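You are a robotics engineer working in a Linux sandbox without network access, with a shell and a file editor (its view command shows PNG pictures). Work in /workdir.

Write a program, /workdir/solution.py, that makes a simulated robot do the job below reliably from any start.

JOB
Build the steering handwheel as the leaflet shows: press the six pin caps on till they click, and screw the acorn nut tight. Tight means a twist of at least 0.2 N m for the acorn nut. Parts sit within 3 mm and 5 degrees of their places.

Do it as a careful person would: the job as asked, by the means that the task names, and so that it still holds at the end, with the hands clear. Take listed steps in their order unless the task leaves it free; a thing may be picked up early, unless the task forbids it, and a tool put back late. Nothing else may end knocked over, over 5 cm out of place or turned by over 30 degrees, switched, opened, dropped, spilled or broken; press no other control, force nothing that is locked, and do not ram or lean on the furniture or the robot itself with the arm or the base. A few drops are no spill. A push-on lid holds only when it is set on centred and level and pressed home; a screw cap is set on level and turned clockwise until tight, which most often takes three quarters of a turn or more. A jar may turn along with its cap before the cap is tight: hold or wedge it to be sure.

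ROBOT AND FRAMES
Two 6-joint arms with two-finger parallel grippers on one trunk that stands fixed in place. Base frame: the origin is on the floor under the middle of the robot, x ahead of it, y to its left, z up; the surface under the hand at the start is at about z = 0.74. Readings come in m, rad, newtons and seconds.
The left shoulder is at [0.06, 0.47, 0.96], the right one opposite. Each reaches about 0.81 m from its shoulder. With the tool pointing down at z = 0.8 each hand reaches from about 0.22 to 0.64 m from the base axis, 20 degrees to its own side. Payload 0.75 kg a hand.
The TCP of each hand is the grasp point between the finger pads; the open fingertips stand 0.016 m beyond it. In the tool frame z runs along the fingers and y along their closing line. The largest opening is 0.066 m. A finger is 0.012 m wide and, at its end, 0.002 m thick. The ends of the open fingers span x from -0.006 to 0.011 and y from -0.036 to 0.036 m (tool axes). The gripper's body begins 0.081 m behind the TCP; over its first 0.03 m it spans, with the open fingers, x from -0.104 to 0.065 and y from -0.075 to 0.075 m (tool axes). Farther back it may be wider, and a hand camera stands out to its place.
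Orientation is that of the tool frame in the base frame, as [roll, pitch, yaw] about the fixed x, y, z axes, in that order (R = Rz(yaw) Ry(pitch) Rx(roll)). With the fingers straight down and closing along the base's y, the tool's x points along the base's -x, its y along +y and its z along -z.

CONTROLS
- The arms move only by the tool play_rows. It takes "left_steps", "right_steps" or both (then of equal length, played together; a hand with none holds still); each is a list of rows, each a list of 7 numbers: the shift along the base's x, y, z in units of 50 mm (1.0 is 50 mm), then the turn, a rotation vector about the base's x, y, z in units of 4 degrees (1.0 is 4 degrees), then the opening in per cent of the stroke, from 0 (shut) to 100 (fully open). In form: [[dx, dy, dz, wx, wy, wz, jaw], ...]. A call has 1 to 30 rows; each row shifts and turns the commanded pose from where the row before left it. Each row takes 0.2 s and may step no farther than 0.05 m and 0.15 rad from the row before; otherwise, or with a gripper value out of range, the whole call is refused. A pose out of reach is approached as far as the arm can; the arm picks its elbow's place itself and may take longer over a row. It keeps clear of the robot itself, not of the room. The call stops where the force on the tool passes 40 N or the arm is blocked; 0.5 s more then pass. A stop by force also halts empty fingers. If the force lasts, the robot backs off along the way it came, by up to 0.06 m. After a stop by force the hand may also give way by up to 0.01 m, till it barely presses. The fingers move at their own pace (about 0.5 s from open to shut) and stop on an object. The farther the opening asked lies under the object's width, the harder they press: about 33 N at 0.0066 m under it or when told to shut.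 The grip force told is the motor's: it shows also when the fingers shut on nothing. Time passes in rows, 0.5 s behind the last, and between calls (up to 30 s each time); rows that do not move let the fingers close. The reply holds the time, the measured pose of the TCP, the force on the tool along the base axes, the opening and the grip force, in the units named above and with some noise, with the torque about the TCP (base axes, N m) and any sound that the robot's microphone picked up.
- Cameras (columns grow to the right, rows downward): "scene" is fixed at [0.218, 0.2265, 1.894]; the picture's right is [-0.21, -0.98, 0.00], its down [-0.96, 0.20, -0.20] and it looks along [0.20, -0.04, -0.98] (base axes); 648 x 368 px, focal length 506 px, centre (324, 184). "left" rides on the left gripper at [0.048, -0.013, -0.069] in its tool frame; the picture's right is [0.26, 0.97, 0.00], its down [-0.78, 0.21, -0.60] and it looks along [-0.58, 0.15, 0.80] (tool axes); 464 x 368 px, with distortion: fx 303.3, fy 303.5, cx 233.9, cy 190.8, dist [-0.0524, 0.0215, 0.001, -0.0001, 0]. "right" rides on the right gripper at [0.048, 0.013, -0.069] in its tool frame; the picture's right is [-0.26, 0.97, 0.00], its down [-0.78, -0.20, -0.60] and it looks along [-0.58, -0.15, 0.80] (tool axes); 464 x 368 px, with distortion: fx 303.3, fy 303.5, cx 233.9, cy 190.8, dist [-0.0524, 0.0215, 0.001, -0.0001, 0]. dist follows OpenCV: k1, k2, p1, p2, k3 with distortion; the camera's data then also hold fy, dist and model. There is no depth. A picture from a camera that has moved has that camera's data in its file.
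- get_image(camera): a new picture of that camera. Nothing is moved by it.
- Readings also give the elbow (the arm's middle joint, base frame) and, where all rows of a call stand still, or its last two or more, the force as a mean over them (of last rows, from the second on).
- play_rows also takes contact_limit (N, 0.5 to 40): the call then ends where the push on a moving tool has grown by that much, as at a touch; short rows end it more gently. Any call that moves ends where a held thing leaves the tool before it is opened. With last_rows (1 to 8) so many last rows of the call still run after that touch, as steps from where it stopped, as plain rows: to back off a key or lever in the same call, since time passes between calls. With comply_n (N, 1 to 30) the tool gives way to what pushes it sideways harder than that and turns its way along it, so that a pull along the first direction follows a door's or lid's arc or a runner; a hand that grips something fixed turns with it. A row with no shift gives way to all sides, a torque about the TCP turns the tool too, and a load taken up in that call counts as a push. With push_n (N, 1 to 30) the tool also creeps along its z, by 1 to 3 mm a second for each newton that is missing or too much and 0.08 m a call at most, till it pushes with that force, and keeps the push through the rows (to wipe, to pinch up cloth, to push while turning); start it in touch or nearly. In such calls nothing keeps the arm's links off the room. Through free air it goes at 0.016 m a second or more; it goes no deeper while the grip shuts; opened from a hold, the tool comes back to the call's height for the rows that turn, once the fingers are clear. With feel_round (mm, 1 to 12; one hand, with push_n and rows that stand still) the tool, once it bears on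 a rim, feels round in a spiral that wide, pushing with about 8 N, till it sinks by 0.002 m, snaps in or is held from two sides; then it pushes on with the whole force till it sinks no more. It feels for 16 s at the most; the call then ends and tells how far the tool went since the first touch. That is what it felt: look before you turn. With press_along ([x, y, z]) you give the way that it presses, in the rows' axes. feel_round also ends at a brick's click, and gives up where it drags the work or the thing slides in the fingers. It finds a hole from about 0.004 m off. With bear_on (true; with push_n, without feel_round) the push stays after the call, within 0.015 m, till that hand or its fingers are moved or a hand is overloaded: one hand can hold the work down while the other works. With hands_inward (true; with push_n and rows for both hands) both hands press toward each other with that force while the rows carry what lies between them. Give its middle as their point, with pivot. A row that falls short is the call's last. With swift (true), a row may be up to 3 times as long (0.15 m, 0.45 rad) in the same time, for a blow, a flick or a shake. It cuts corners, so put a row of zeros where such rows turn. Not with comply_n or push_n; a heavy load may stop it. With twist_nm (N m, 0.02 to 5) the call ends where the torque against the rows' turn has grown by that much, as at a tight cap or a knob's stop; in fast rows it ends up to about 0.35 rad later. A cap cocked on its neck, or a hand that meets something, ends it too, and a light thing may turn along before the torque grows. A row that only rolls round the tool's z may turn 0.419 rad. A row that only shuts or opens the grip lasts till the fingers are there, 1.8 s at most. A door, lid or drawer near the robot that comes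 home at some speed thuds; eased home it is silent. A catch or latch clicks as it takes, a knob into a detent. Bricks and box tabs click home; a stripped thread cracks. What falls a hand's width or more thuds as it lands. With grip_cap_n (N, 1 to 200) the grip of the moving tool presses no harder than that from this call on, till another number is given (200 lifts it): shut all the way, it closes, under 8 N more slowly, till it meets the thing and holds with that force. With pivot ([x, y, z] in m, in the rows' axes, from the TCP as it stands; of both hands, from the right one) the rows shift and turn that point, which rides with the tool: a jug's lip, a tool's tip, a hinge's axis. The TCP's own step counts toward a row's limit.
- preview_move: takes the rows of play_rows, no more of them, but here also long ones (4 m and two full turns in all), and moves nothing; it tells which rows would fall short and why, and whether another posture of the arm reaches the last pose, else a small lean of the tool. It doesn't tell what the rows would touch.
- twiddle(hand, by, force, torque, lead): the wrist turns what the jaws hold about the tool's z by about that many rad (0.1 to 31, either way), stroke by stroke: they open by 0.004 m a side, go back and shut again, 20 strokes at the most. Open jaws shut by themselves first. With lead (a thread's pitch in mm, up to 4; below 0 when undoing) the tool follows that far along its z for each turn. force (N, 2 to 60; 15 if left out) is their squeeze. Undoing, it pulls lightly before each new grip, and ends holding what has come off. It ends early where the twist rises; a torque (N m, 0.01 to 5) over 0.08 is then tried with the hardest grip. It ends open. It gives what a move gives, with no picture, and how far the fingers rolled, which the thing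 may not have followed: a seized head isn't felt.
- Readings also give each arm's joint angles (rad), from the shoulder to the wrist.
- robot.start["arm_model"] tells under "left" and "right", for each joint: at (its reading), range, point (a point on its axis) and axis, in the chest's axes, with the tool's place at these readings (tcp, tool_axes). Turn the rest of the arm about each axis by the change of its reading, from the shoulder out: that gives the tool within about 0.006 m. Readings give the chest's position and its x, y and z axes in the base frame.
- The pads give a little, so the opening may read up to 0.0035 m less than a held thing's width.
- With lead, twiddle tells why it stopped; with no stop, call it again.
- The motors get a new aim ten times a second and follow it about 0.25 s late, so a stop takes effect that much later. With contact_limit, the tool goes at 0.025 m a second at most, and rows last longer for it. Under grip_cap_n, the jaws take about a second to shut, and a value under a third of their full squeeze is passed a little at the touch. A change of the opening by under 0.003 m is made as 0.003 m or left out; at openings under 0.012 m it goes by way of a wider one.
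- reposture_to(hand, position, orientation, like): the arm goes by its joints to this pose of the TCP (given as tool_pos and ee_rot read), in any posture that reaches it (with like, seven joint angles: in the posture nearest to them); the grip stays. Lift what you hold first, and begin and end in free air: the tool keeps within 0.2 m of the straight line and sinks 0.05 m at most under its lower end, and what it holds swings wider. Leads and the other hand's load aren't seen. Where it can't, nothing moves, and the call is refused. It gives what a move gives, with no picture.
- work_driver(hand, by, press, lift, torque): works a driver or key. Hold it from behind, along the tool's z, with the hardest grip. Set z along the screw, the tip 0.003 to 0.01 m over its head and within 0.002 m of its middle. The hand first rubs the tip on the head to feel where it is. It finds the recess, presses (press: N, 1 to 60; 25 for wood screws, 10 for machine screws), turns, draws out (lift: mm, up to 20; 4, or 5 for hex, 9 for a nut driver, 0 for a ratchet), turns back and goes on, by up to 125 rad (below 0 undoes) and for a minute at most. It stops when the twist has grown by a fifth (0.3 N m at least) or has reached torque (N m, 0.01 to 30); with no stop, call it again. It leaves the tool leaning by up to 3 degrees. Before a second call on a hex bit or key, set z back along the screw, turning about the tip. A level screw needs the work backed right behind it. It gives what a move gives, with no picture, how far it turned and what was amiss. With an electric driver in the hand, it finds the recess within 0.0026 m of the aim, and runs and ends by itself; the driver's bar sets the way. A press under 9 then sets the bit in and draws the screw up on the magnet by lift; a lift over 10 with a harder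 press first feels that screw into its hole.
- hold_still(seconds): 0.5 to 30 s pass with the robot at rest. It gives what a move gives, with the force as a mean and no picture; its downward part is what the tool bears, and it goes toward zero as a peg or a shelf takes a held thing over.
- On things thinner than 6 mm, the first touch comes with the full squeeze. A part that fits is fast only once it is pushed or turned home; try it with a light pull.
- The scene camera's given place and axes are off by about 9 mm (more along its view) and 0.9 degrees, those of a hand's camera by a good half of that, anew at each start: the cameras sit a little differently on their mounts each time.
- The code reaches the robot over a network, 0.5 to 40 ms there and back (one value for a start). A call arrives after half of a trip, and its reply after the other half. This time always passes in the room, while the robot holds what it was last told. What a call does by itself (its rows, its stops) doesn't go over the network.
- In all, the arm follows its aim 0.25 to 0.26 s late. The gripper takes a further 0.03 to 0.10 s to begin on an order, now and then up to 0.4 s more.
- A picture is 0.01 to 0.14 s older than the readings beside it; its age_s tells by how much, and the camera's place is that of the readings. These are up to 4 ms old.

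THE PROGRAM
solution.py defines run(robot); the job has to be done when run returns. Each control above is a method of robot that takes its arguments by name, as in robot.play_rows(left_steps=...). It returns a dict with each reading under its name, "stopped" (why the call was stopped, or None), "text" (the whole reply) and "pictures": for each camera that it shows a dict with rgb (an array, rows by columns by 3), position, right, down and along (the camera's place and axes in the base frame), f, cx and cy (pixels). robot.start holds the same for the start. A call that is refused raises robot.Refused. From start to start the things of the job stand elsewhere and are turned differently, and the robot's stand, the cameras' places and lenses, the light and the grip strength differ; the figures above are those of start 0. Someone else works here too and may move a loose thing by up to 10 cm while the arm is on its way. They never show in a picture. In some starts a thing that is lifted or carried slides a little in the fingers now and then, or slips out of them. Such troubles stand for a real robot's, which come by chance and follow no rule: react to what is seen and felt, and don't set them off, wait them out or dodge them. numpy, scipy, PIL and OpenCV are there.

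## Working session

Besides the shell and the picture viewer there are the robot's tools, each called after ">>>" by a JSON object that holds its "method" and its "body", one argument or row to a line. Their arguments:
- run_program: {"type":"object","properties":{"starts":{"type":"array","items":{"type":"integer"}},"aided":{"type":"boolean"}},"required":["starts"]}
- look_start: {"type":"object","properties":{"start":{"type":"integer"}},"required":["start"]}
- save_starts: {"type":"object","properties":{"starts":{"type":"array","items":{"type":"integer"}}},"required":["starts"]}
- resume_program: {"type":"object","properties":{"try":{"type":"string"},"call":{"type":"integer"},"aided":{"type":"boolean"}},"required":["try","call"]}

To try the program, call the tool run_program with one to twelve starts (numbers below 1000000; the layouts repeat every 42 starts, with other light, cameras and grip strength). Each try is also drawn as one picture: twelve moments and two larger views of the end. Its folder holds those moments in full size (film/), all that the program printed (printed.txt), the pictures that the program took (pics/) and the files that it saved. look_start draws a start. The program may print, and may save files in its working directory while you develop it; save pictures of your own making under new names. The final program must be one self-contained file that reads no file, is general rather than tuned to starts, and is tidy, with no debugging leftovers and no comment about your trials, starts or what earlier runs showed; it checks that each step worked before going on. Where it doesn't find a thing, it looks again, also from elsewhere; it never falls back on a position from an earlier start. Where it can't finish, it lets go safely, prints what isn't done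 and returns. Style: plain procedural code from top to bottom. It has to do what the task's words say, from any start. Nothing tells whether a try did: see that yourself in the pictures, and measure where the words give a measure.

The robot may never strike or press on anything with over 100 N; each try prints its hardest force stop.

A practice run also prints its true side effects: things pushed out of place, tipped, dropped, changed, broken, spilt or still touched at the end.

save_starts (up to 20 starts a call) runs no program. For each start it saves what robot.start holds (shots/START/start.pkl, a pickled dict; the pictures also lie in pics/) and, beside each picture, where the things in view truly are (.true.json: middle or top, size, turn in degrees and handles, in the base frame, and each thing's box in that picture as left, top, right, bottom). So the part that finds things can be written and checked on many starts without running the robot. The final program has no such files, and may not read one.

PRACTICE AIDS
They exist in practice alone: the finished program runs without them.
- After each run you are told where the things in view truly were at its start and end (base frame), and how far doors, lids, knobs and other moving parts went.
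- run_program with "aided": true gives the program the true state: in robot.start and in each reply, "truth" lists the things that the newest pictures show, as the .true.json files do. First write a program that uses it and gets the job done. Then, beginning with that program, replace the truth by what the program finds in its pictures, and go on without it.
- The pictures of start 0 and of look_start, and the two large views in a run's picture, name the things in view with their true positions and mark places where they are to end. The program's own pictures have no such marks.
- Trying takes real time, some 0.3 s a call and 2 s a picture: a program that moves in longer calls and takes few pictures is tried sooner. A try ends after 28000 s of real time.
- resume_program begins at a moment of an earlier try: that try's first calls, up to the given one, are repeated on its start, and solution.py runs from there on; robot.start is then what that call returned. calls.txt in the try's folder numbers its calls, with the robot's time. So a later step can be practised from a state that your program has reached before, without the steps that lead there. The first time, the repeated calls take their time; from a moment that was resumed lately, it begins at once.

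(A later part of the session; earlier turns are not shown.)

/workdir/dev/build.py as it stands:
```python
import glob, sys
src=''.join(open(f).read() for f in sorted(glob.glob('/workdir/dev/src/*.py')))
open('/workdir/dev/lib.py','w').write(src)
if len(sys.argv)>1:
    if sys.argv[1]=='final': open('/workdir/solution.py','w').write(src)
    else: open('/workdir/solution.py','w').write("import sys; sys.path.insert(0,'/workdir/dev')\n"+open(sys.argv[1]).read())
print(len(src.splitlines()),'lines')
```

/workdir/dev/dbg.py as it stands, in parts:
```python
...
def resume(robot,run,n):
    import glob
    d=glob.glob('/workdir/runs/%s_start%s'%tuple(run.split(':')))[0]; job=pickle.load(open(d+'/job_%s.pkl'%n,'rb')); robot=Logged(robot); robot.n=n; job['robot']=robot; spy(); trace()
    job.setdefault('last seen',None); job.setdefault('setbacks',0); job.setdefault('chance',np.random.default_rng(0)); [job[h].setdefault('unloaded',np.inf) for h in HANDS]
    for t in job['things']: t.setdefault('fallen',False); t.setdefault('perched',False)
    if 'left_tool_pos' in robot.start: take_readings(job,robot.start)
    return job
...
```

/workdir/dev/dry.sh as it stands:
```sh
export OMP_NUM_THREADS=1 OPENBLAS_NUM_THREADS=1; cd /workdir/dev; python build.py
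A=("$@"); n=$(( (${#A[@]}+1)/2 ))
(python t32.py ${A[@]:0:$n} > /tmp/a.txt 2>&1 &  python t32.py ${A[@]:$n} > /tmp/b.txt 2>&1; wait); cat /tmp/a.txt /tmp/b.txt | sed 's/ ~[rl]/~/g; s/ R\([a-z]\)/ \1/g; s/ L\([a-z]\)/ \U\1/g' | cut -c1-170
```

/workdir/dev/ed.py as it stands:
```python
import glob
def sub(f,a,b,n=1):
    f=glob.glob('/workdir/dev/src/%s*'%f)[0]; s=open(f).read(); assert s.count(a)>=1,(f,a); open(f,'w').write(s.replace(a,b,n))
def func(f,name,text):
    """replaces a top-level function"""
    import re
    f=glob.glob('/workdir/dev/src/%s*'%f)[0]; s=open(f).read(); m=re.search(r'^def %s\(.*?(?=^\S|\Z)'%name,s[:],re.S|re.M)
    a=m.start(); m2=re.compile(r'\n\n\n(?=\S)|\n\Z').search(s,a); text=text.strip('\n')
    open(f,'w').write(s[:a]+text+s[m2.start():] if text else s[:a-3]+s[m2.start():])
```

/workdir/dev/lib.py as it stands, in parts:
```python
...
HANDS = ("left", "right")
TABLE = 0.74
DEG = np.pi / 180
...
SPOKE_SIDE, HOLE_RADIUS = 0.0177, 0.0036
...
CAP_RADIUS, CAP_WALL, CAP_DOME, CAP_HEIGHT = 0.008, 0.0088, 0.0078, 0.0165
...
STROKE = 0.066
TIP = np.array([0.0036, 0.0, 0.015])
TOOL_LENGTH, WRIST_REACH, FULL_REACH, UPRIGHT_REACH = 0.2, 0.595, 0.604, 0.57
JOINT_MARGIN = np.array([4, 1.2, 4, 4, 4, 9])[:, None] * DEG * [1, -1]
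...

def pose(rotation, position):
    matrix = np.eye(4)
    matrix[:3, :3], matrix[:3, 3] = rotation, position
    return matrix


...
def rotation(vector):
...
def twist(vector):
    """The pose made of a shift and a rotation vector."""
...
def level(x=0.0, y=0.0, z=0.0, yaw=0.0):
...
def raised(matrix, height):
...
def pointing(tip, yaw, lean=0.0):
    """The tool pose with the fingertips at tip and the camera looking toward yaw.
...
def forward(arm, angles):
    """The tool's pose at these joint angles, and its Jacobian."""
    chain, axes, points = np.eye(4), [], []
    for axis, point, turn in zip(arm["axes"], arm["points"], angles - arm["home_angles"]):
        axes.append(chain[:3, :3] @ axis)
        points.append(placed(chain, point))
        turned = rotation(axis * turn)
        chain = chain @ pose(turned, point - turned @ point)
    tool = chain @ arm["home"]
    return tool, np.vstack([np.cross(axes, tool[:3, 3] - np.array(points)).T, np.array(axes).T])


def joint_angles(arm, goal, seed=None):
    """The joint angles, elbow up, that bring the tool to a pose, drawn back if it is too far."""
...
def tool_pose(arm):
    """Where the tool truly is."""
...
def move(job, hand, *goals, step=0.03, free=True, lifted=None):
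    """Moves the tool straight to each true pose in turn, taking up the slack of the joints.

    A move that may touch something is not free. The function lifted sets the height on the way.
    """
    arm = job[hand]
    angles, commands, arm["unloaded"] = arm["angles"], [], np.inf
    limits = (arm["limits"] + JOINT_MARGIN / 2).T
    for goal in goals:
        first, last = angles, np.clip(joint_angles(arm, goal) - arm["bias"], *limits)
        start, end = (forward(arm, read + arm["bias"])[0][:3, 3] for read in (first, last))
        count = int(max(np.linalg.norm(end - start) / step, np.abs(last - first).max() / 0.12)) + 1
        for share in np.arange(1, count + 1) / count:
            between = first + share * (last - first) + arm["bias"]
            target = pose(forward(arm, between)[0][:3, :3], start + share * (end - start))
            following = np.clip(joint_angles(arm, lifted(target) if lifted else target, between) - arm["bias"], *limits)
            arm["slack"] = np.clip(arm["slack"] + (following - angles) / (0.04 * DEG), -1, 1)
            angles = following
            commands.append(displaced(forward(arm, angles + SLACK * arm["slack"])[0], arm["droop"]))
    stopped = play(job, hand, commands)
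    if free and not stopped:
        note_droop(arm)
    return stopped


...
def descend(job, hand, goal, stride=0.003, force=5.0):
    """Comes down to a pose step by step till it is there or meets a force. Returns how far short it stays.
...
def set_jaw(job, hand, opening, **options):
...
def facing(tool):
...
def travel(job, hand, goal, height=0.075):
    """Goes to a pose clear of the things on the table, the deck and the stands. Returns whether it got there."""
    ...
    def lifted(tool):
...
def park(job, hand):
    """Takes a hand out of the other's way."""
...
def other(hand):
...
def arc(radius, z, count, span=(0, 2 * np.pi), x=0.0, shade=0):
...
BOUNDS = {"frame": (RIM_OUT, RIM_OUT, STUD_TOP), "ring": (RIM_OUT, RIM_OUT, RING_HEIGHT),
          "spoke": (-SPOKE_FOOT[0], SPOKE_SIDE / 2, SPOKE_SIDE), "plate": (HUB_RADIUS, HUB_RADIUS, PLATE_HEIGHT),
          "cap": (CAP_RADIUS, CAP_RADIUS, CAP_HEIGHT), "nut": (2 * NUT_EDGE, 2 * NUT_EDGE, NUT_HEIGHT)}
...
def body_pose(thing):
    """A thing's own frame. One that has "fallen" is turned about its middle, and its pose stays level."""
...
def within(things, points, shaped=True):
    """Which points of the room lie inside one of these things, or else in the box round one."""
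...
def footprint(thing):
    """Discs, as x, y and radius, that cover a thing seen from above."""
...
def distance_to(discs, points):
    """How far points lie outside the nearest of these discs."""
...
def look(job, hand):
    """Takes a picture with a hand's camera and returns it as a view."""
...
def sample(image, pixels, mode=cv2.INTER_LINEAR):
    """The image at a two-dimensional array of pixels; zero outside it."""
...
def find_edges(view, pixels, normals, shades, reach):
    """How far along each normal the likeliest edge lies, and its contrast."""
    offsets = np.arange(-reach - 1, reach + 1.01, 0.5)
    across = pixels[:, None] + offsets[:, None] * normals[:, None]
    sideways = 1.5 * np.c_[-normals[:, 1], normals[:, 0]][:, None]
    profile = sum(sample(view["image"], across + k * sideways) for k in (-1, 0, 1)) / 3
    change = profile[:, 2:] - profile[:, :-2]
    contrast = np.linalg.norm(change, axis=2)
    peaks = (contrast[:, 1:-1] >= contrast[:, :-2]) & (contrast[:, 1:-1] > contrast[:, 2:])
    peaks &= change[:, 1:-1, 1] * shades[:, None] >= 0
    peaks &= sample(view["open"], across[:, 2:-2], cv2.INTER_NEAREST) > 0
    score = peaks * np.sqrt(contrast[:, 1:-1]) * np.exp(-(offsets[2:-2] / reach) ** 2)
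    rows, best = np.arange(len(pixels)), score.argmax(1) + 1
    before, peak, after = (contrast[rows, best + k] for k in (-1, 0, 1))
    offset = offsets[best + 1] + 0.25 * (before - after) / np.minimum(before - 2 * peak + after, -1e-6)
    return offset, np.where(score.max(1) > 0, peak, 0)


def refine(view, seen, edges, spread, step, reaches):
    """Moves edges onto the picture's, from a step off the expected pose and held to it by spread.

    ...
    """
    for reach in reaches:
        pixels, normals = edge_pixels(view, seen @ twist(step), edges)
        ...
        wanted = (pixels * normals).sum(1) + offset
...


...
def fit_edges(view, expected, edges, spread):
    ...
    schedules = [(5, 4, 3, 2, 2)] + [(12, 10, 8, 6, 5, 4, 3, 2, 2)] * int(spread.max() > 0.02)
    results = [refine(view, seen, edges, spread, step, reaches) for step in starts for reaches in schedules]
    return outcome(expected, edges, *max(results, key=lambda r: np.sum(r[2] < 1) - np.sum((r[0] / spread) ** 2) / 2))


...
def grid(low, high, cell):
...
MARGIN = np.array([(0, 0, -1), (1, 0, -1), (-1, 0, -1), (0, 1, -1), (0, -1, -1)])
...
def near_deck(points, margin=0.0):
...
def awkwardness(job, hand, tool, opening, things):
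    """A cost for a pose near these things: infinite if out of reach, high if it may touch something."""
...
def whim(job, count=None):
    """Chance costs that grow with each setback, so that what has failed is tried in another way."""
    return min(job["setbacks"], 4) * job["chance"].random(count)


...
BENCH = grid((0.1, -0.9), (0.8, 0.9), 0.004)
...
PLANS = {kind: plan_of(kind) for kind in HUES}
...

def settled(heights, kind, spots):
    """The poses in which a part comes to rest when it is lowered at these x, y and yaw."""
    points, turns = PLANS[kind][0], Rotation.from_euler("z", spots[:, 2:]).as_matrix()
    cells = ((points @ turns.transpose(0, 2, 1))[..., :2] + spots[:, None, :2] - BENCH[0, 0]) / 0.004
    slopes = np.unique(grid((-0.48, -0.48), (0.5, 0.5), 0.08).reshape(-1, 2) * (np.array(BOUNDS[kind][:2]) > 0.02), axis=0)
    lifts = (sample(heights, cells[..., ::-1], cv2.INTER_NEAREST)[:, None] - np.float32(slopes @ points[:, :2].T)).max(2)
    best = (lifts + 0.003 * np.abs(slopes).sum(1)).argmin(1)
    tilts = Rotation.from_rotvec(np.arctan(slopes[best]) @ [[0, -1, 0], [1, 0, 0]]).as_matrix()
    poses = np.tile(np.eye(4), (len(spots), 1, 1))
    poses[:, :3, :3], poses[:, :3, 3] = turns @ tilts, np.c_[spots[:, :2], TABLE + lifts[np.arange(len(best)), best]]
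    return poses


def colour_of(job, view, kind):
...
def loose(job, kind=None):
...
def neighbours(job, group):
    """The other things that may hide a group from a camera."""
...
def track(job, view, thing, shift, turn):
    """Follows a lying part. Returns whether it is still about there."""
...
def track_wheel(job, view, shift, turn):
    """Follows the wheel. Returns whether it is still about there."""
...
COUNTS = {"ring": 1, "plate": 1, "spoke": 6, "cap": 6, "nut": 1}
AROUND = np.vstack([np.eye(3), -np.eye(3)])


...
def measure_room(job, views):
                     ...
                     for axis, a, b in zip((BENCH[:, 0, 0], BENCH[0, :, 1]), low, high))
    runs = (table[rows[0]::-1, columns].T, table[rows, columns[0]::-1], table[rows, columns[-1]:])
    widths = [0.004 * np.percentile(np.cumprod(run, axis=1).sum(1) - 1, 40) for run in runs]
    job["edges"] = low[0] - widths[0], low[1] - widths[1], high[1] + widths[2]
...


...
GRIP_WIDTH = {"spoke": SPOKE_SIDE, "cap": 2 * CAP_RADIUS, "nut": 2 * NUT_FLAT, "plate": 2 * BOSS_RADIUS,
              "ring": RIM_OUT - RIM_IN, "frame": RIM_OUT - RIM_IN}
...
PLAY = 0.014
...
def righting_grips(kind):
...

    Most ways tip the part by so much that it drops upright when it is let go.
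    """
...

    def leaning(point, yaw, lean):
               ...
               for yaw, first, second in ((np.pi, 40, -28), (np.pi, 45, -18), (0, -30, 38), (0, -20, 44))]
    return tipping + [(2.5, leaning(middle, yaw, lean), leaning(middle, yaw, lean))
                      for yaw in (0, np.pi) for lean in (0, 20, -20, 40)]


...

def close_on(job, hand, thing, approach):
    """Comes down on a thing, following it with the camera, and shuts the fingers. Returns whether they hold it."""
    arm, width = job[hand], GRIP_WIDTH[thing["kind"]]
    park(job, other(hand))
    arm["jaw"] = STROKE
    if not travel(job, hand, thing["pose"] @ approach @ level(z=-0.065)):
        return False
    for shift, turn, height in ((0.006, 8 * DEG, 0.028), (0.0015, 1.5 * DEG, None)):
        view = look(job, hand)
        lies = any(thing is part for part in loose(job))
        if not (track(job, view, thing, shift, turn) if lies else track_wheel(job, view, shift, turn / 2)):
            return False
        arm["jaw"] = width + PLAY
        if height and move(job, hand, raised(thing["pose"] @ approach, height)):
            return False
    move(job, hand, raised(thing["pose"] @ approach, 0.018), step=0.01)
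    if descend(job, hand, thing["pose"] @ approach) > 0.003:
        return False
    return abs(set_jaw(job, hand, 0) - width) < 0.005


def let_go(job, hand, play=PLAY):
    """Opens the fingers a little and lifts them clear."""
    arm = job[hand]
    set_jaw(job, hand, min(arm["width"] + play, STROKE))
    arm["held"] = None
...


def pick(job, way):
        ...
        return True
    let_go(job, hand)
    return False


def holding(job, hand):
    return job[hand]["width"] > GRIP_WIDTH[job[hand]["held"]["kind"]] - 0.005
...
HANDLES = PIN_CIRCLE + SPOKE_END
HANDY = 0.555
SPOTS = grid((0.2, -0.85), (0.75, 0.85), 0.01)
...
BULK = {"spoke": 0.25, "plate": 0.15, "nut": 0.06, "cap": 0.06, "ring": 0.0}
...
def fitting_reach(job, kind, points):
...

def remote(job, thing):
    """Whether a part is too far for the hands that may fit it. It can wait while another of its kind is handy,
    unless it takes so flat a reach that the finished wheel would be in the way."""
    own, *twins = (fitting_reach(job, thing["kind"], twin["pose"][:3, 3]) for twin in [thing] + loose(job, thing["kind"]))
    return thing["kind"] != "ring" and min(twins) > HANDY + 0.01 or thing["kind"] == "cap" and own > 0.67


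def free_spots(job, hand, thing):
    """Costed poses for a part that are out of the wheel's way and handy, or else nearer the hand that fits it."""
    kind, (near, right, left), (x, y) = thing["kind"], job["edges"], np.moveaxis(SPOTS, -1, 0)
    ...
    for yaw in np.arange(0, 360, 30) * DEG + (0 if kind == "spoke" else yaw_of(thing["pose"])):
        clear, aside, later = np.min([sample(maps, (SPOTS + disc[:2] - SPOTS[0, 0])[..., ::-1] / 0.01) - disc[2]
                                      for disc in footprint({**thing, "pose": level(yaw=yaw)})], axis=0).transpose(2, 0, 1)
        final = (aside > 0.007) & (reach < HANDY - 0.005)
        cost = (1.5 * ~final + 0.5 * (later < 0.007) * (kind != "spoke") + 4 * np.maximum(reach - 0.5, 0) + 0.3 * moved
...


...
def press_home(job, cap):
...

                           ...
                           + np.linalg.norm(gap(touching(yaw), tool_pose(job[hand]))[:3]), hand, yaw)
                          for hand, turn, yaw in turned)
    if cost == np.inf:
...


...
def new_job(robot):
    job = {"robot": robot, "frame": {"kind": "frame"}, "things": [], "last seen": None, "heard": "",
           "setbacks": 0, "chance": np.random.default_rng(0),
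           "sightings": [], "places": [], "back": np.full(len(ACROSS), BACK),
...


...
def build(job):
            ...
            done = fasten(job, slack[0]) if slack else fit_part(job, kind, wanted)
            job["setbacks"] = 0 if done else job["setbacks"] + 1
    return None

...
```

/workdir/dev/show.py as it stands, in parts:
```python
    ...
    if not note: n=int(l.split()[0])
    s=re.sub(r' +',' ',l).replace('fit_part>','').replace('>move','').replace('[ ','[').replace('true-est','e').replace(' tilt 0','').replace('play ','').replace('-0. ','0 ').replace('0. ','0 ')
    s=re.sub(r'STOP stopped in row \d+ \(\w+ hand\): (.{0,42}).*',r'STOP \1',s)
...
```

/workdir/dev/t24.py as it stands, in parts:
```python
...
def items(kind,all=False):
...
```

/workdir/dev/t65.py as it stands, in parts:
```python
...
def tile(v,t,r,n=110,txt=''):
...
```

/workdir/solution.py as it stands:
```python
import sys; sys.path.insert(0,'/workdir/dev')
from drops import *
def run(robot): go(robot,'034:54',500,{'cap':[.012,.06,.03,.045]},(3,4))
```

```bash
cd /workdir; python dev/show.py 037:54 500 2900 q | grep "DROP\|confirm\|pick\|fit_part\|STOP\|HEARD\|make_room F\|track cap F" | cut -c1-110 | sed 's/ cost / /; s/confirm/cf/; s/fit_part/FP/' | head -70
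```

```text
 pick cap right True 0.3 lean 0
 DROP cap call 518 at ([0.279, -0.244, 0.782], 0) r=125
 FP cap False
 cf cap True perched q0.84 e [-5 -5 0] yaw 0
 pick cap right True 0.8 lean 0
 cf cap True q0.59 e [-9 -3 0] yaw 0
 pick cap right True 0.4 lean 0
 DROP cap call 573 at ([0.329, -0.299, 0.748], 87) r=141
 FP cap False
 cf cap True fallen90 q0.83 e [-6 -4 0] yaw 0 tilt 87
595 793s r close_on p[339 -304 790] F[-3 -3 9] w29.5 STOP the force on the tool passed its limit at 
596 794s r descend p[340 -304 790] F[-2 -2 9] w29.5 STOP the force on the tool passed its limit at 
 pick cap right False 6.4 lean 20
 cf cap True fallen90 q0.87 e [-6 -3 0] yaw 0 tilt 87
616 841s r close_on p[339 -305 790] F[-2 -3 9] w29.5 STOP the force on the tool passed its limit at 
617 842s r descend p[339 -304 790] F[0 -1 8] w29.8 STOP the force on the tool passed its limit at 
 pick cap right False 6.5 lean 20
 cf cap True fallen90 q0.84 e [-6 -4 0] yaw 0 tilt 87
637 888s r close_on p[337 -305 790] F[-3 -3 9] w29.5 STOP the force on the tool passed its limit at 
639 890s r descend p[339 -304 790] F[-1 -1 9] w29.5 STOP the force on the tool passed its limit at 
 pick cap right False 6.3 lean 20
 cf cap True fallen90 q0.80 e [-7 -4 0] yaw -0 tilt 87
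657 930s r close_on p[328 -298 789] F[-2 -1 5] w29.5 STOP the force on the tool passed its limit at 
659 931s r descend p[335 -294 788] F[-1 0 2] w29.8 STOP the force on the tool passed its limit at 
 pick cap right False 6.4 lean 0
 cf cap True fallen90 q0.87 e [-7 -4 0] yaw 0 tilt 87
 pick cap right True 6.4 lean 0
 cf cap True fallen90 q0.74 e [-9 -3 0] yaw 0 tilt 87
 pick cap right True 0.8 lean 40
 cf cap True q0.72 e [-9 -3 0] yaw -0
 pick cap left True 0.9 lean 10
 DROP cap call 756 at ([0.35, 0.006, 0.748], 87) r=163
 FP cap False
 cf cap True fallen90 q0.88 e [-3 -5 0] yaw 0 tilt 87
 pick cap left True 1.7 lean 30
 cf cap True q0.96 e [-2 -3 0] yaw -0
 pick cap left True 0.9 lean 10
 DROP cap call 821 at ([0.315, 0.0, 0.748], 87) r=170
 FP cap False
 cf cap True fallen90 q0.83 e [-7 -2 0] yaw 0 tilt 87
 track cap False #1032 q0.58 n21 d[-6.9 -5.1 0 0 0 -1.8] e [-7 -2 0] yaw 0 tilt 87
 pick cap right False 5.6 lean 20
 cf cap True fallen90 q0.79 e [-7 -2 0] yaw -0 tilt 87
 track cap False #1129 q0.43 n29 d[3.9 0.5 0.5 0 0 0.4] e [-6 -2 0] yaw 0 tilt 87
 pick cap right False 5.5 lean 20
 cf cap True fallen90 q0.77 e [-2 -2 0] yaw -0 tilt 87
 track cap False #1229 q0.59 n24 d[0.9 -0.7 0.1 0 0 0 ] e [-2 -3 0] yaw -0 tilt 87
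 pick cap left False 5.5 lean 20
 cf cap True fallen90 q0.89 e [-7 -2 0] yaw 0 tilt 87
 track cap False #1325 q0.55 n41 d[-1.2 -0.1 0 0 0 0.8] e [-7 -2 0] yaw 0 tilt 87
 pick cap left False 5.7 lean 20
 cf cap True fallen140 q0.79 e [-4 -1 0] yaw -0 tilt 87
 track cap False #1423 q0.49 n44 d[5.3 1.5 -0.3 0 0 -1.5] e [-4 -1 0] yaw -0 tilt 87
 pick cap left False 5.1 lean 20
 cf cap True fallen115 q0.80 e [-4 -1 0] yaw -0 tilt 87
 pick cap left False 5.2 lean 30
 cf cap True fallen90 q0.89 e [-7 -3 0] yaw -0 tilt 87
 track cap False #1619 q0.42 n41 d[4.1 -0.1 0 0 0 1.1] e [-7 -3 0] yaw -0 tilt 87
 pick cap left False 5.4 lean 20
 cf cap True fallen90 q0.79 e [-3 -2 0] yaw 0 tilt 87
 pick cap left True 5.3 lean 20
 cf cap True q0.72 e [-1 -3 0] yaw 0
```

```bash
cd /workdir/dev; python - <<'E'
from ed import *
sub('70','''    return tipping + [(2.5, leaning(middle, yaw, lean), leaning(middle, yaw, lean))
                      for yaw in (0, np.pi) for lean in (0, 20, -20, 40)]''','''    return tipping + [(2.0 + abs(np.sin(2 * yaw)) / 2 + 0.01 * lean, leaning(middle, yaw, lean), leaning(middle, yaw, lean))
                      for yaw in np.arange(12) * 30 * DEG for lean in (0, 15, 30, 42)]''')
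sub('70','''    Most ways tip the part by so much that it drops upright when it is let go.''','''    The best ways tip the part toward upright; the others only take it to where there is room for that.''')
func('70','close_on','''def close_on(job, hand, thing, approach):
    """Comes down on a thing, following it with the camera, and shuts the fingers. Returns whether they hold it."""
    arm, width = job[hand], GRIP_WIDTH[thing["kind"]]
    lies = any(thing is part for part in loose(job))
    cramped = lies and awkwardness(job, hand, thing["pose"] @ approach, width + PLAY, neighbours(job, [thing])) > 3
    park(job, other(hand))
    arm["jaw"] = STROKE
    if not travel(job, hand, thing["pose"] @ approach @ level(z=-0.065)):
        return False
    for shift, turn, height in ((0.006, 8 * DEG, 0.046 if cramped else 0.028), (0.0015, 1.5 * DEG, None)):
        view = look(job, hand)
        if not (track(job, view, thing, shift, turn) if lies else track_wheel(job, view, shift, turn / 2)):
            return False
        arm["jaw"] = width + (0.01 if cramped else PLAY)
        if height and move(job, hand, raised(thing["pose"] @ approach, height)):
            return False
    if not cramped:
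        move(job, hand, raised(thing["pose"] @ approach, 0.018), step=0.01)
    if any(descend(job, hand, raised(thing["pose"] @ approach, height)) > 0.003
           for height in (np.linspace(0.04, 0, 6) if cramped else [0])):
        return False
    return abs(set_jaw(job, hand, 0) - width) < 0.005
''')
sub('70','''    let_go(job, hand)
    return False


def holding''','''    job["misses"] += 1
    let_go(job, hand)
    return False


def holding''')
sub('52','min(job["setbacks"], 4)','min(job["setbacks"] + job["misses"], 5)')
sub('90','"setbacks": 0, "chance"','"setbacks": 0, "misses": 0, "chance"')
sub('90','''            job["setbacks"] = 0 if done else job["setbacks"] + 1''','''            job["setbacks"], job["misses"] = (0, 0) if done else (job["setbacks"] + 1, job["misses"])''')
s=open('dbg.py').read().replace("job.setdefault('setbacks',0);","job.setdefault('setbacks',0); job.setdefault('misses',0);")
open('dbg.py','w').write(s)
E
python build.py; cat src/55_calibration.py; awk 'length>120{print FILENAME": "FNR": "length}' src/*.py | wc -l
```

```text
2115 lines


# ---------------------------------------------------------------- calibration

BIAS_SPREAD = np.array([1.5, 1.0, 1.2, 4.0, 2.5, 2.5]) * DEG
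MOUNT_SPREAD = np.array([0.005] * 3 + [0.5 * DEG] * 3)
MODEL_NOISE = np.array([0.0004] * 3 + [0.1 * DEG] * 3)
PLANAR = [0, 1, 5]


def whitener(information, noise):
    """Scales the errors of a fitted pose, which also has this noise of its own, to unit size."""
    covariance = np.linalg.inv(information / 4 + np.eye(6)) + np.diag(noise ** 2)
    return np.linalg.inv(np.linalg.cholesky(covariance))


def note_sighting(job, view, found, target):
    """Keeps a fitted pose of the fingers, or of the frame at the place with this number."""
    noise = MODEL_NOISE * (1, 1, 1, 3, 3, 3) if target == "fingers" else MODEL_NOISE
    job["sightings"].append({"hand": view["hand"], "angles": view["angles"], "target": target,
                             "seen": inverse(view["pose"]) @ found["pose"],
                             "scale": whitener(found["information"], noise)})


def sighting_error(job, sighting):
    """How far a sighting is from the calibration, and how that changes with its unknowns."""
    arm, first = job[sighting["hand"]], 12 * HANDS.index(sighting["hand"])
    tool, jacobian = forward(arm, sighting["angles"] + arm["bias"])
    camera = tool @ arm["mount"]
    found, slopes = camera @ sighting["seen"], np.zeros((6, 24 + 3 * len(job["places"])))
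    motions = [(first + 6, camera, np.kron(np.eye(2), camera[:3, :3]))]
    if sighting["target"] == "fingers":
        target = tool
    else:
        target = job["places"][sighting["target"]]
        slopes[PLANAR, 24 + 3 * sighting["target"] + np.arange(3)] = -1
        motions.append((first, tool, jacobian))
    for column, origin, motion in motions:
        shift = motion[:3] + np.cross(motion[3:].T, found[:3, 3] - origin[:3, 3]).T
        slopes[:, column:column + 6] = np.vstack([target[:3, :3].T @ shift, target[:3, :3].T @ motion[3:]])
    return sighting["scale"] @ untwist(inverse(target) @ found), sighting["scale"] @ slopes


def calibrate(job):
    """Fits the joints' bias, the cameras' mounts and the frame's places to all sightings."""
    places = job["places"]
    spread = np.r_[BIAS_SPREAD, MOUNT_SPREAD, BIAS_SPREAD, MOUNT_SPREAD, np.ones(3 * len(places))]
    for tolerance in (1e3, 1e3, 30, 8, 4, 4):
        known = [np.r_[job[hand]["bias"], untwist(inverse(job[hand]["given_mount"]) @ job[hand]["mount"])]
                 for hand in HANDS]
        matrix, vector = np.diag(spread ** -2), np.r_[known[0], known[1], np.zeros(3 * len(places))] / spread ** 2
        for sighting in job["sightings"]:
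            error, slopes = sighting_error(job, sighting)
            weight = 1 / (1 + error @ error / tolerance ** 2)
            matrix, vector = matrix + weight * slopes.T @ slopes, vector + weight * slopes.T @ error
        step = -np.linalg.solve(matrix, vector)
        for hand, own in zip(HANDS, step[:24].reshape(2, 12)):
            job[hand]["bias"] = job[hand]["bias"] + own[:6]
            job[hand]["mount"] = job[hand]["mount"] @ twist(own[6:])
        for number, (x, y, yaw) in enumerate(step[24:].reshape(-1, 3)):
            places[number] = places[number] @ level(x, y, 0, yaw)


def sight_fingers(job, view):
    """Fits the fingers' outline, which tells where the camera sits on the hand."""
    bare = {**view, "open": np.pad(np.ones_like(view["open"][4:-4, 4:-4]), 4)}
    edges = np.vstack(both_fingers(FINGER_EDGES, view["width"]))
    found = fit_edges(bare, view["tool"], edges, np.array([0.005] * 3 + [1.2 * DEG] * 3))
    if found["share"] > 0.66:
        note_sighting(job, view, found, "fingers")
        calibrate(job)
    return found["share"] > 0.66


def sight_frame(job, view, place):
    """Fits the frame, where it is expected or else where its colours show it, and calibrates."""
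    places, wide = job["places"], (0.005, 0.005, 0.008, 2.5 * DEG, 2.5 * DEG, 2.5 * DEG)
    for guess in places[-1:] + [spot_frame(view)]:
        if guess is None:
            continue
        if places:
            guess = guess @ level(yaw=SIXTH * round(wrapped(yaw_of(places[-1]) - yaw_of(guess)) / SIXTH))
        found = fit(view, [{"kind": "frame", "pose": guess}], wide)
        if found["share"] > 0.74 and found["matched"] > 250:
            if len(places) == place:
                places.append(level(*found["pose"][:2, 3], TABLE, yaw_of(found["pose"])))
            note_sighting(job, view, found, place)
            calibrate(job)
            return True
    return False


def varied_viewpoints(job, hand, count):
    """Views of the frame in postures as unlike each other as the arm can reach."""
    arm, chance = job[hand], np.random.default_rng(len(job["sightings"]))
    middle, options = job["places"][-1][:3, 3] + [0, 0, 0.02], []
    for _ in range(600):
        tool = viewpoint(middle + np.r_[chance.normal(size=2) * 0.02, 0], chance.uniform(0.17, 0.32),
                         chance.uniform(-np.pi, np.pi), chance.uniform(-18, 28) * DEG, chance.uniform(-15, 15) * DEG)
        if tip_of(tool)[2] > TABLE + 0.085 and allowed(job, hand, tool):
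            options.append((tool, joint_angles(arm, tool)))
    taken, chosen = [s["angles"] for s in job["sightings"] if s["hand"] == hand], []
    while options and len(chosen) < count:
        unlike = [min(np.linalg.norm((angles - old) * [2, 2, 2, 3, 2, 0.6]) for old in taken) for _, angles in options]
        chosen.append(options.pop(int(np.argmax(unlike))))
        taken.append(chosen[-1][1])
    return [tool for tool, _ in sorted(chosen, key=lambda option: option[1][5])]


def study_frame(job, hand, place, count):
    """Finds the frame and looks at it from several sides. Returns how many views showed it."""
    spots = [(0.52, 0.0), (0.48, -0.15), (0.48, 0.15), (0.42, -0.3), (0.42, 0.3), (0.4, 0.0)]
    for spot in [old[:2, 3] for old in job["places"][-1:]] + spots:
        if look_from_afar(job, hand, np.array(spot), place):
            shown = 1
            for tool in varied_viewpoints(job, hand, count):
                travel(job, hand, tool, 0.09)
                shown += sight_frame(job, look(job, hand), place)
            return shown
    return 0


def look_from_afar(job, hand, spot, place):
    """Looks for the frame at a spot, and first for the fingers if they have not been seen yet."""
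    view = look_at(job, hand, spot, 0.34)
    if view and not any(s["hand"] == hand for s in job["sightings"]):
        seen = sight_fingers(job, view)
        for opening in (0.04, 0.053, STROKE):
            set_jaw(job, hand, opening)
            view = look(job, hand)
            seen = sight_fingers(job, view) or seen
        if not seen:
            return False
    return bool(view) and sight_frame(job, located(job, view), place)


def calibrate_arms(job, count):
    """Calibrates both arms by views of the bare frame, anew if it was moved meanwhile."""
    for _ in range(3):
        place = len(job["places"])
        shown = [study_frame(job, hand, place, count) for hand in HANDS[::-1]]
        errors = [np.linalg.norm(sighting_error(job, s)[0]) for s in job["sightings"] if s["target"] == place]
        if min(shown) >= 3 and sum(error > 12 for error in errors) < 2:
            job["frame"]["pose"] = job["places"][-1]
            return True
        job["sightings"] = [s for s in job["sightings"] if s["target"] != place]
        calibrate(job)
    return False
14
```

```bash
cd /workdir/dev; awk 'length>120{print FILENAME":"FNR":"$0}' src/*.py | sed 's/src.//'; python - <<'E'
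import ast,re,collections
s=open('lib.py').read(); t=ast.parse(s)
names=[n.name for n in t.body if isinstance(n,ast.FunctionDef)]+[x.id for n in t.body if isinstance(n,ast.Assign) for y in n.targets for x in ast.walk(y) if isinstance(x,ast.Name)]
used=collections.Counter(n.id for n in ast.walk(t) if isinstance(n,ast.Name) and isinstance(n.ctx,ast.Load))
print('unused',[n for n in names if not used[n]]); print('dup',[n for n,c in collections.Counter(names).items() if c>1])
import builtins
for f in [n for n in t.body if isinstance(n,ast.FunctionDef)]:
    st={n.id for n in ast.walk(f) if isinstance(n,ast.Name) and isinstance(n.ctx,ast.Store)}|{a.arg for n in ast.walk(f) if isinstance(n,ast.arguments) for a in n.args+[x for x in (n.vararg,n.kwarg) if x]}|{n.name for n in ast.walk(f) if isinstance(n,(ast.FunctionDef,ast.ExceptHandler)) and n is not f}
    ld={n.id for n in ast.walk(f) if isinstance(n,ast.Name) and isinstance(n.ctx,ast.Load)}
    u=st-ld-{'_'}; und=ld-st-set(names)-set(dir(builtins))-{'np','cv2','itertools','Rotation'}; sh=st&set(names)
    if u or und or sh: print(f.name,'unused',u or '','undefined',und or '','shadows',sh or '')
E
```

```text
30_shapes.py:135:        rims = ([arc(CAP_RADIUS, CAP_WALL, 20, near)] * int(rise > 0) + [arc(CAP_RADIUS, 0, 20, near)] * int(rise < 0.35)
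52_room.py:11:                  for back in (0, 5, 10, 17, 25, 35, 45, 55) for side in (-1, -0.5, 0, 0.5, 1) for thick in (0, 1)]) / 1000
52_room.py:46:    if near_deck(points) or body[:, 2].min() < TABLE + 0.012 or within(things, body[:, None] + 0.007 * MARGIN, False).any():
56_dropped.py:39:    slopes = np.unique(grid((-0.48, -0.48), (0.5, 0.5), 0.08).reshape(-1, 2) * (np.array(BOUNDS[kind][:2]) > 0.02), axis=0)
56_dropped.py:40:    lifts = (sample(heights, cells[..., ::-1], cv2.INTER_NEAREST)[:, None] - np.float32(slopes @ points[:, :2].T)).max(2)
56_dropped.py:90:        spots = np.resize(spots[best], (count // 3, 3)) + scale * chance.normal(size=(count // 3, 3)) * [0.006, 0.006, 4 * DEG]
60_survey.py:88:        rivals = [sum(option["merits"]) for option in options if body_pose(option)[:3, 2] @ body_pose(best)[:3, 2] < 0.8]
70_handling.py:41:            return level(-0.033, 0, SPOKE_SIDE / 2) @ twist([0, 0, 0, roll * DEG, 0, 0]) @ pointing([0, 0, -0.0035], yaw)
70_handling.py:51:    return tipping + [(2.0 + abs(np.sin(2 * yaw)) / 2 + 0.01 * lean, leaning(middle, yaw, lean), leaning(middle, yaw, lean))
75_wheel.py:40:    blockers = sum(BULK[thing["kind"]] * (distance_to(footprint(thing), SPOTS) < HANDLES + 0.016) for thing in loose(job))
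75_wheel.py:61:    own, *twins = (fitting_reach(job, thing["kind"], twin["pose"][:3, 3]) for twin in [thing] + loose(job, thing["kind"]))
75_wheel.py:78:                                      for disc in footprint({**thing, "pose": level(yaw=yaw)})], axis=0).transpose(2, 0, 1)
75_wheel.py:157:    """Finds missing parts, and moves those that are fallen, far off or in the wheel's way. Returns whether it is free."""
80_fitting.py:93:    turned = [(hand, turn, facing(tool_pose(job[hand])) + turn) for hand in HANDS for turn in np.arange(-4, 4) * 45 * DEG]
unused ['UPRIGHT_REACH', 'AROUND']
dup []
pose unused  undefined  shadows {'rotation'}
forward unused  undefined  shadows {'turned'}
move unused  undefined {'lifted', 'step', 'free'} shadows 
find_edges unused  undefined  shadows {'peaks'}
refine unused  undefined  shadows {'reaches'}
fit_edges unused  undefined  shadows {'reaches'}
measure_room unused  undefined  shadows {'run'}
let_go unused  undefined  shadows {'play'}
press_home unused  undefined  shadows {'turned'}
```

```bash
cd /workdir/dev; python - <<'E'
from ed import *
sub('00','TOOL_LENGTH, WRIST_REACH, FULL_REACH, UPRIGHT_REACH = 0.2, 0.595, 0.604, 0.57','TOOL_LENGTH, WRIST_REACH, FULL_REACH = 0.2, 0.595, 0.604')
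sub('60','AROUND = np.vstack([np.eye(3), -np.eye(3)])\n','')
sub('10','''def pose(rotation, position):
    matrix = np.eye(4)
    matrix[:3, :3], matrix[:3, 3] = rotation, position''','''def pose(axes, position):
    matrix = np.eye(4)
    matrix[:3, :3], matrix[:3, 3] = axes, position''')
sub('20','''        turned = rotation(axis * turn)
        chain = chain @ pose(turned, point - turned @ point)''','''        swing = rotation(axis * turn)
        chain = chain @ pose(swing, point - swing @ point)''')
sub('20','''            following = np.clip(joint_angles(arm, lifted(target) if lifted else target, between) - arm["bias"], *limits)''','''            target = lifted(target) if lifted else target
            following = np.clip(joint_angles(arm, target, between) - arm["bias"], *limits)''')
s=open('src/40_vision.py').read()
s=s.replace('    peaks = (contrast','    crests = (contrast').replace('    peaks &=','    crests &=').replace('score = peaks *','score = crests *').replace('step, reaches)','step, ranges)').replace('for reach in reaches:','for reach in ranges:').replace('for reaches in schedules','for ranges in schedules')
open('src/40_vision.py','w').write(s)
sub('60','''    runs = (table''','''    strips = (table''')
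sub('60','np.cumprod(run, axis=1).sum(1) - 1, 40) for run in runs]','np.cumprod(strip, axis=1).sum(1) - 1, 40) for strip in strips]')
sub('70','def let_go(job, hand, play=PLAY):','def let_go(job, hand, wider=PLAY):')
sub('70','min(arm["width"] + play, STROKE)','min(arm["width"] + wider, STROKE)')
sub('80','''    turned = [(hand, turn, facing(tool_pose(job[hand])) + turn) for hand in HANDS for turn in np.arange(-4, 4) * 45 * DEG]
''','''    ways = [(hand, turn, facing(tool_pose(job[hand])) + turn) for hand in HANDS for turn in np.arange(-4, 4) * 45 * DEG]
''')
sub('80','for hand, turn, yaw in turned)','for hand, turn, yaw in ways)')
sub('30','''        rims = ([arc(CAP_RADIUS, CAP_WALL, 20, near)] * int(rise > 0) + [arc(CAP_RADIUS, 0, 20, near)] * int(rise < 0.35)
                + [arc(HOLE_RADIUS, 0, 16)] * int(rise < -0.3))
''','''        rims = [rim for rim, shown in ((arc(CAP_RADIUS, CAP_WALL, 20, near), rise > 0),
                                       (arc(CAP_RADIUS, 0, 20, near), rise < 0.35),
                                       (arc(HOLE_RADIUS, 0, 16), rise < -0.3)) if shown]
''')
sub('52','''                  for back in (0, 5, 10, 17, 25, 35, 45, 55) for side in (-1, -0.5, 0, 0.5, 1) for thick in (0, 1)]) / 1000''','''                  for back in (0, 5, 10, 17, 25, 35, 45, 55) for side in np.linspace(-1, 1, 5)
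                  for thick in (0, 1)]) / 1000''')
sub('52','''    if near_deck(points) or body[:, 2].min() < TABLE + 0.012 or within(things, body[:, None] + 0.007 * MARGIN, False).any():''',
'''    if (near_deck(points) or body[:, 2].min() < TABLE + 0.012
            or within(things, body[:, None] + 0.007 * MARGIN, False).any()):''')
func('56','settled','''def settled(heights, kind, spots):
    """The poses in which a part comes to rest when it is lowered at these x, y and yaw."""
    points, turns = PLANS[kind][0], Rotation.from_euler("z", spots[:, 2:]).as_matrix()
    cells = ((points @ turns.transpose(0, 2, 1))[..., :2] + spots[:, None, :2] - BENCH[0, 0]) / 0.004
    under, can_tilt = sample(heights, cells[..., ::-1], cv2.INTER_NEAREST), np.array(BOUNDS[kind][:2]) > 0.02
    slopes = np.unique(grid((-0.48, -0.48), (0.5, 0.5), 0.08).reshape(-1, 2) * can_tilt, axis=0)
    lifts = (under[:, None] - np.float32(slopes @ points[:, :2].T)).max(2)
    best = (lifts + 0.003 * np.abs(slopes).sum(1)).argmin(1)
    tilts = Rotation.from_rotvec(np.arctan(slopes[best]) @ [[0, -1, 0], [1, 0, 0]]).as_matrix()
    poses = np.tile(np.eye(4), (len(spots), 1, 1))
    poses[:, :3, :3], poses[:, :3, 3] = turns @ tilts, np.c_[spots[:, :2], TABLE + lifts[np.arange(len(best)), best]]
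    return poses
''')
sub('56','''np.resize(spots[best], (count // 3, 3)) + scale * chance.normal(size=(count // 3, 3)) * [0.006, 0.006, 4 * DEG]''','''np.resize(spots[best], (1000, 3)) + scale * chance.normal(size=(1000, 3)) * [0.006, 0.006, 4 * DEG]''')
sub('60','''        rivals = [sum(option["merits"]) for option in options if body_pose(option)[:3, 2] @ body_pose(best)[:3, 2] < 0.8]
''','''        upward = body_pose(best)[:3, 2]
        rivals = [sum(option["merits"]) for option in options if body_pose(option)[:3, 2] @ upward < 0.8]
''')
sub('70','''            return level(-0.033, 0, SPOKE_SIDE / 2) @ twist([0, 0, 0, roll * DEG, 0, 0]) @ pointing([0, 0, -0.0035], yaw)''','''            return twist([-0.033, 0, SPOKE_SIDE / 2, roll * DEG, 0, 0]) @ pointing([0, 0, -0.0035], yaw)''')
sub('70','''    return tipping + [(2.0 + abs(np.sin(2 * yaw)) / 2 + 0.01 * lean, leaning(middle, yaw, lean), leaning(middle, yaw, lean))''','''    return tipping + [(2.0 + abs(np.sin(2 * yaw)) / 2 + 0.01 * lean, *[leaning(middle, yaw, lean)] * 2)''')
sub('75','''    blockers = sum(BULK[thing["kind"]] * (distance_to(footprint(thing), SPOTS) < HANDLES + 0.016) for thing in loose(job))''','''    blockers = sum(BULK[thing["kind"]] * (distance_to(footprint(thing), SPOTS) < HANDLES + 0.016)
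                   for thing in loose(job))''')
func('75','remote','''def remote(job, thing):
    """Whether a part is too far for the hands that may fit it.

    It can wait while another of its kind is handy, unless the finished wheel would bar the flat reach for it.
    """
    kind = thing["kind"]
    own, *twins = (fitting_reach(job, kind, twin["pose"][:3, 3]) for twin in [thing] + loose(job, kind))
    return (kind != "ring" and min(twins) > HANDY + 0.01) or (kind == "cap" and own > 0.67)
''')
sub('75','''        clear, aside, later = np.min([sample(maps, (SPOTS + disc[:2] - SPOTS[0, 0])[..., ::-1] / 0.01) - disc[2]
                                      for disc in footprint({**thing, "pose": level(yaw=yaw)})], axis=0).transpose(2, 0, 1)
''','''        gaps = [sample(maps, (SPOTS + disc[:2] - SPOTS[0, 0])[..., ::-1] / 0.01) - disc[2]
                for disc in footprint({**thing, "pose": level(yaw=yaw)})]
        clear, aside, later = np.min(gaps, axis=0).transpose(2, 0, 1)
''')
sub('75','''    """Finds missing parts, and moves those that are fallen, far off or in the wheel's way. Returns whether it is free."""''','''    """Finds missing parts, and moves those that are fallen, far off or in the way. Returns whether all is clear."""''')
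E
python build.py; awk 'length>120{print FILENAME":"FNR":"$0}' src/*.py; python - <<'E'
import ast,collections,builtins
s=open('lib.py').read(); t=ast.parse(s)
names=[n.name for n in t.body if isinstance(n,ast.FunctionDef)]+[x.id for n in t.body if isinstance(n,ast.Assign) for y in n.targets for x in ast.walk(y) if isinstance(x,ast.Name)]
for f in [n for n in t.body if isinstance(n,ast.FunctionDef)]:
    st={n.id for n in ast.walk(f) if isinstance(n,ast.Name) and isinstance(n.ctx,ast.Store)}|{a.arg for n in ast.walk(f) if isinstance(n,ast.arguments) for a in n.args+n.kwonlyargs+[x for x in (n.vararg,n.kwarg) if x]}|{n.name for n in ast.walk(f) if isinstance(n,(ast.FunctionDef,ast.ExceptHandler)) and n is not f}
    ld={n.id for n in ast.walk(f) if isinstance(n,ast.Name) and isinstance(n.ctx,ast.Load)}
    u=st-ld-{'_'}; und=ld-st-set(names)-set(dir(builtins))-{'np','cv2','itertools','Rotation'}; sh=st&set(names)
    if u or und or sh: print(f.name,'unused',u or '','undefined',und or '','shadows',sh or '')
E
grep -n "reaches" src/40_vision.py; bash dry.sh 0 5 | tail -2; cat > lint.py <<'E'
import ast,collections,builtins
s=open('/workdir/dev/lib.py').read(); t=ast.parse(s)
print([i+1 for i,l in enumerate(s.split('\n')) if len(l)>120] or '',end='')
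names=[n.name for n in t.body if isinstance(n,ast.FunctionDef)]+[x.id for n in t.body if isinstance(n,ast.Assign) for y in n.targets for x in ast.walk(y) if isinstance(x,ast.Name)]
used=collections.Counter(n.id for n in ast.walk(t) if isinstance(n,ast.Name) and isinstance(n.ctx,ast.Load))
print([n for n in names if not used[n] and n!='run'] or '',end='')
for f in [n for n in t.body if isinstance(n,ast.FunctionDef)]:
    st={n.id for n in ast.walk(f) if isinstance(n,ast.Name) and isinstance(n.ctx,ast.Store)}|{a.arg for n in ast.walk(f) if isinstance(n,ast.arguments) for a in n.args+n.kwonlyargs+[x for x in (n.vararg,n.kwarg) if x]}|{n.name for n in ast.walk(f) if isinstance(n,(ast.FunctionDef,ast.ExceptHandler)) and n is not f}
    ld={n.id for n in ast.walk(f) if isinstance(n,ast.Name) and isinstance(n.ctx,ast.Load)}
    u=st-ld-{'_'}; und=ld-st-set(names)-set(dir(builtins))-{'np','cv2','itertools','Rotation'}; sh=st&set(names)
    if u or und or sh: print(f.name,'unused',u or '','undefined',und or '','shadows',sh or '')
E
python build.py final; python lint.py
```

```text
2125 lines
0 OK D49/63 D62/50 10s s20 p C C |~ s N44!3.7~ s~ s s~ s s10~ s | n~ R C C~ C C~ C C44 C p n
5 OK D61/52 D61/51 8s p C C N n |~ s~ s s s~ s s10 | R C C~ C C~ C C p n
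2125 lines
```

```bash
cd /workdir && cd dev && python build.py final && cd .. && wc -l solution.py && python -c "import solution" && head -60 solution.py
```

```text
2125 lines
2125 solution.py
"""Builds the steering handwheel: spokes, face ring, pin caps, hub plate and acorn nut.

The hand cameras find the parts by fitting their outlines. Views of the wheel frame also
calibrate the arms, whose readings are off by some degrees. Poses are 4 x 4 matrices,
lengths are in metres, and the state of the work is kept in the dict `job`.
"""
import itertools

import cv2
import numpy as np
from scipy.spatial.transform import Rotation

HANDS = ("left", "right")
TABLE = 0.74
DEG = np.pi / 180
SIXTH = np.pi / 3

# The parts. Heights count from a part's underside.
RIM_IN, RIM_OUT, RIM_TOP = 0.0923, 0.125, 0.0256
SLOT_HALF, SLOT_FLOOR = 0.0096, 0.008
PIN_CIRCLE, PIN_RADIUS, PIN_TOP = 0.1088, 0.003, 0.0432
HUB_RADIUS, BOSS_RADIUS, STUD_RADIUS, STUD_TOP = 0.04, 0.016, 0.005, 0.0535
RIB_HALF, RIB_TOP = 0.0046, 0.0064
SPOKE_SIDE, HOLE_RADIUS = 0.0177, 0.0036
SPOKE_FOOT, SPOKE_BLOCK, SPOKE_END = (-0.091, -0.0668), (-0.0195, 0.0195), 0.076
RING_HEIGHT, STRIPES = 0.008, ((0.0952, 0.0978), (0.1197, 0.1224))
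REST_HEIGHT, REST_RADIUS = 0.014, 0.128
PLATE_FLANGE, PLATE_HEIGHT, PLATE_HOLE = 0.004, 0.016, 0.0057
CAP_RADIUS, CAP_WALL, CAP_DOME, CAP_HEIGHT = 0.008, 0.0088, 0.0078, 0.0165
NUT_FLAT, NUT_WALL, NUT_DOME, NUT_HEIGHT = 0.013, 0.0142, 0.01235, 0.0265

# The robot.
JOINTS = [0, 1, 3, 4, 5, 6]
STROKE = 0.066
TIP = np.array([0.0036, 0.0, 0.015])
TOOL_LENGTH, WRIST_REACH, FULL_REACH = 0.2, 0.595, 0.604
JOINT_MARGIN = np.array([4, 1.2, 4, 4, 4, 9])[:, None] * DEG * [1, -1]
SLACK = np.array([0.1, 0.8, 0.1, 0.12, 0.1, 0.15]) * DEG
STIFFNESS = np.array([43.0, 265.0, 227.0, 10.0, 37.0, 10.0])

# The room. The tool swings round only between NEAR and FAR: on one side is the robot's own
# deck, and on the other the leaflets' stands may begin at BACK and rise with STAND_SLOPE.
DECK_FRONT, DECK_TOP, NEAR, FAR = 0.193, 0.835, 0.31, 0.45
BACK, STAND_SLOPE, STAND_HEIGHT = 0.565, 0.22, 0.29


# ---------------------------------------------------------------- geometry

def pose(axes, position):
    matrix = np.eye(4)
    matrix[:3, :3], matrix[:3, 3] = axes, position
    return matrix


def inverse(matrix):
    return pose(matrix[:3, :3].T, -matrix[:3, :3].T @ matrix[:3, 3])


def rotation(vector):
    return cv2.Rodrigues(np.array(vector, float))[0]
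```

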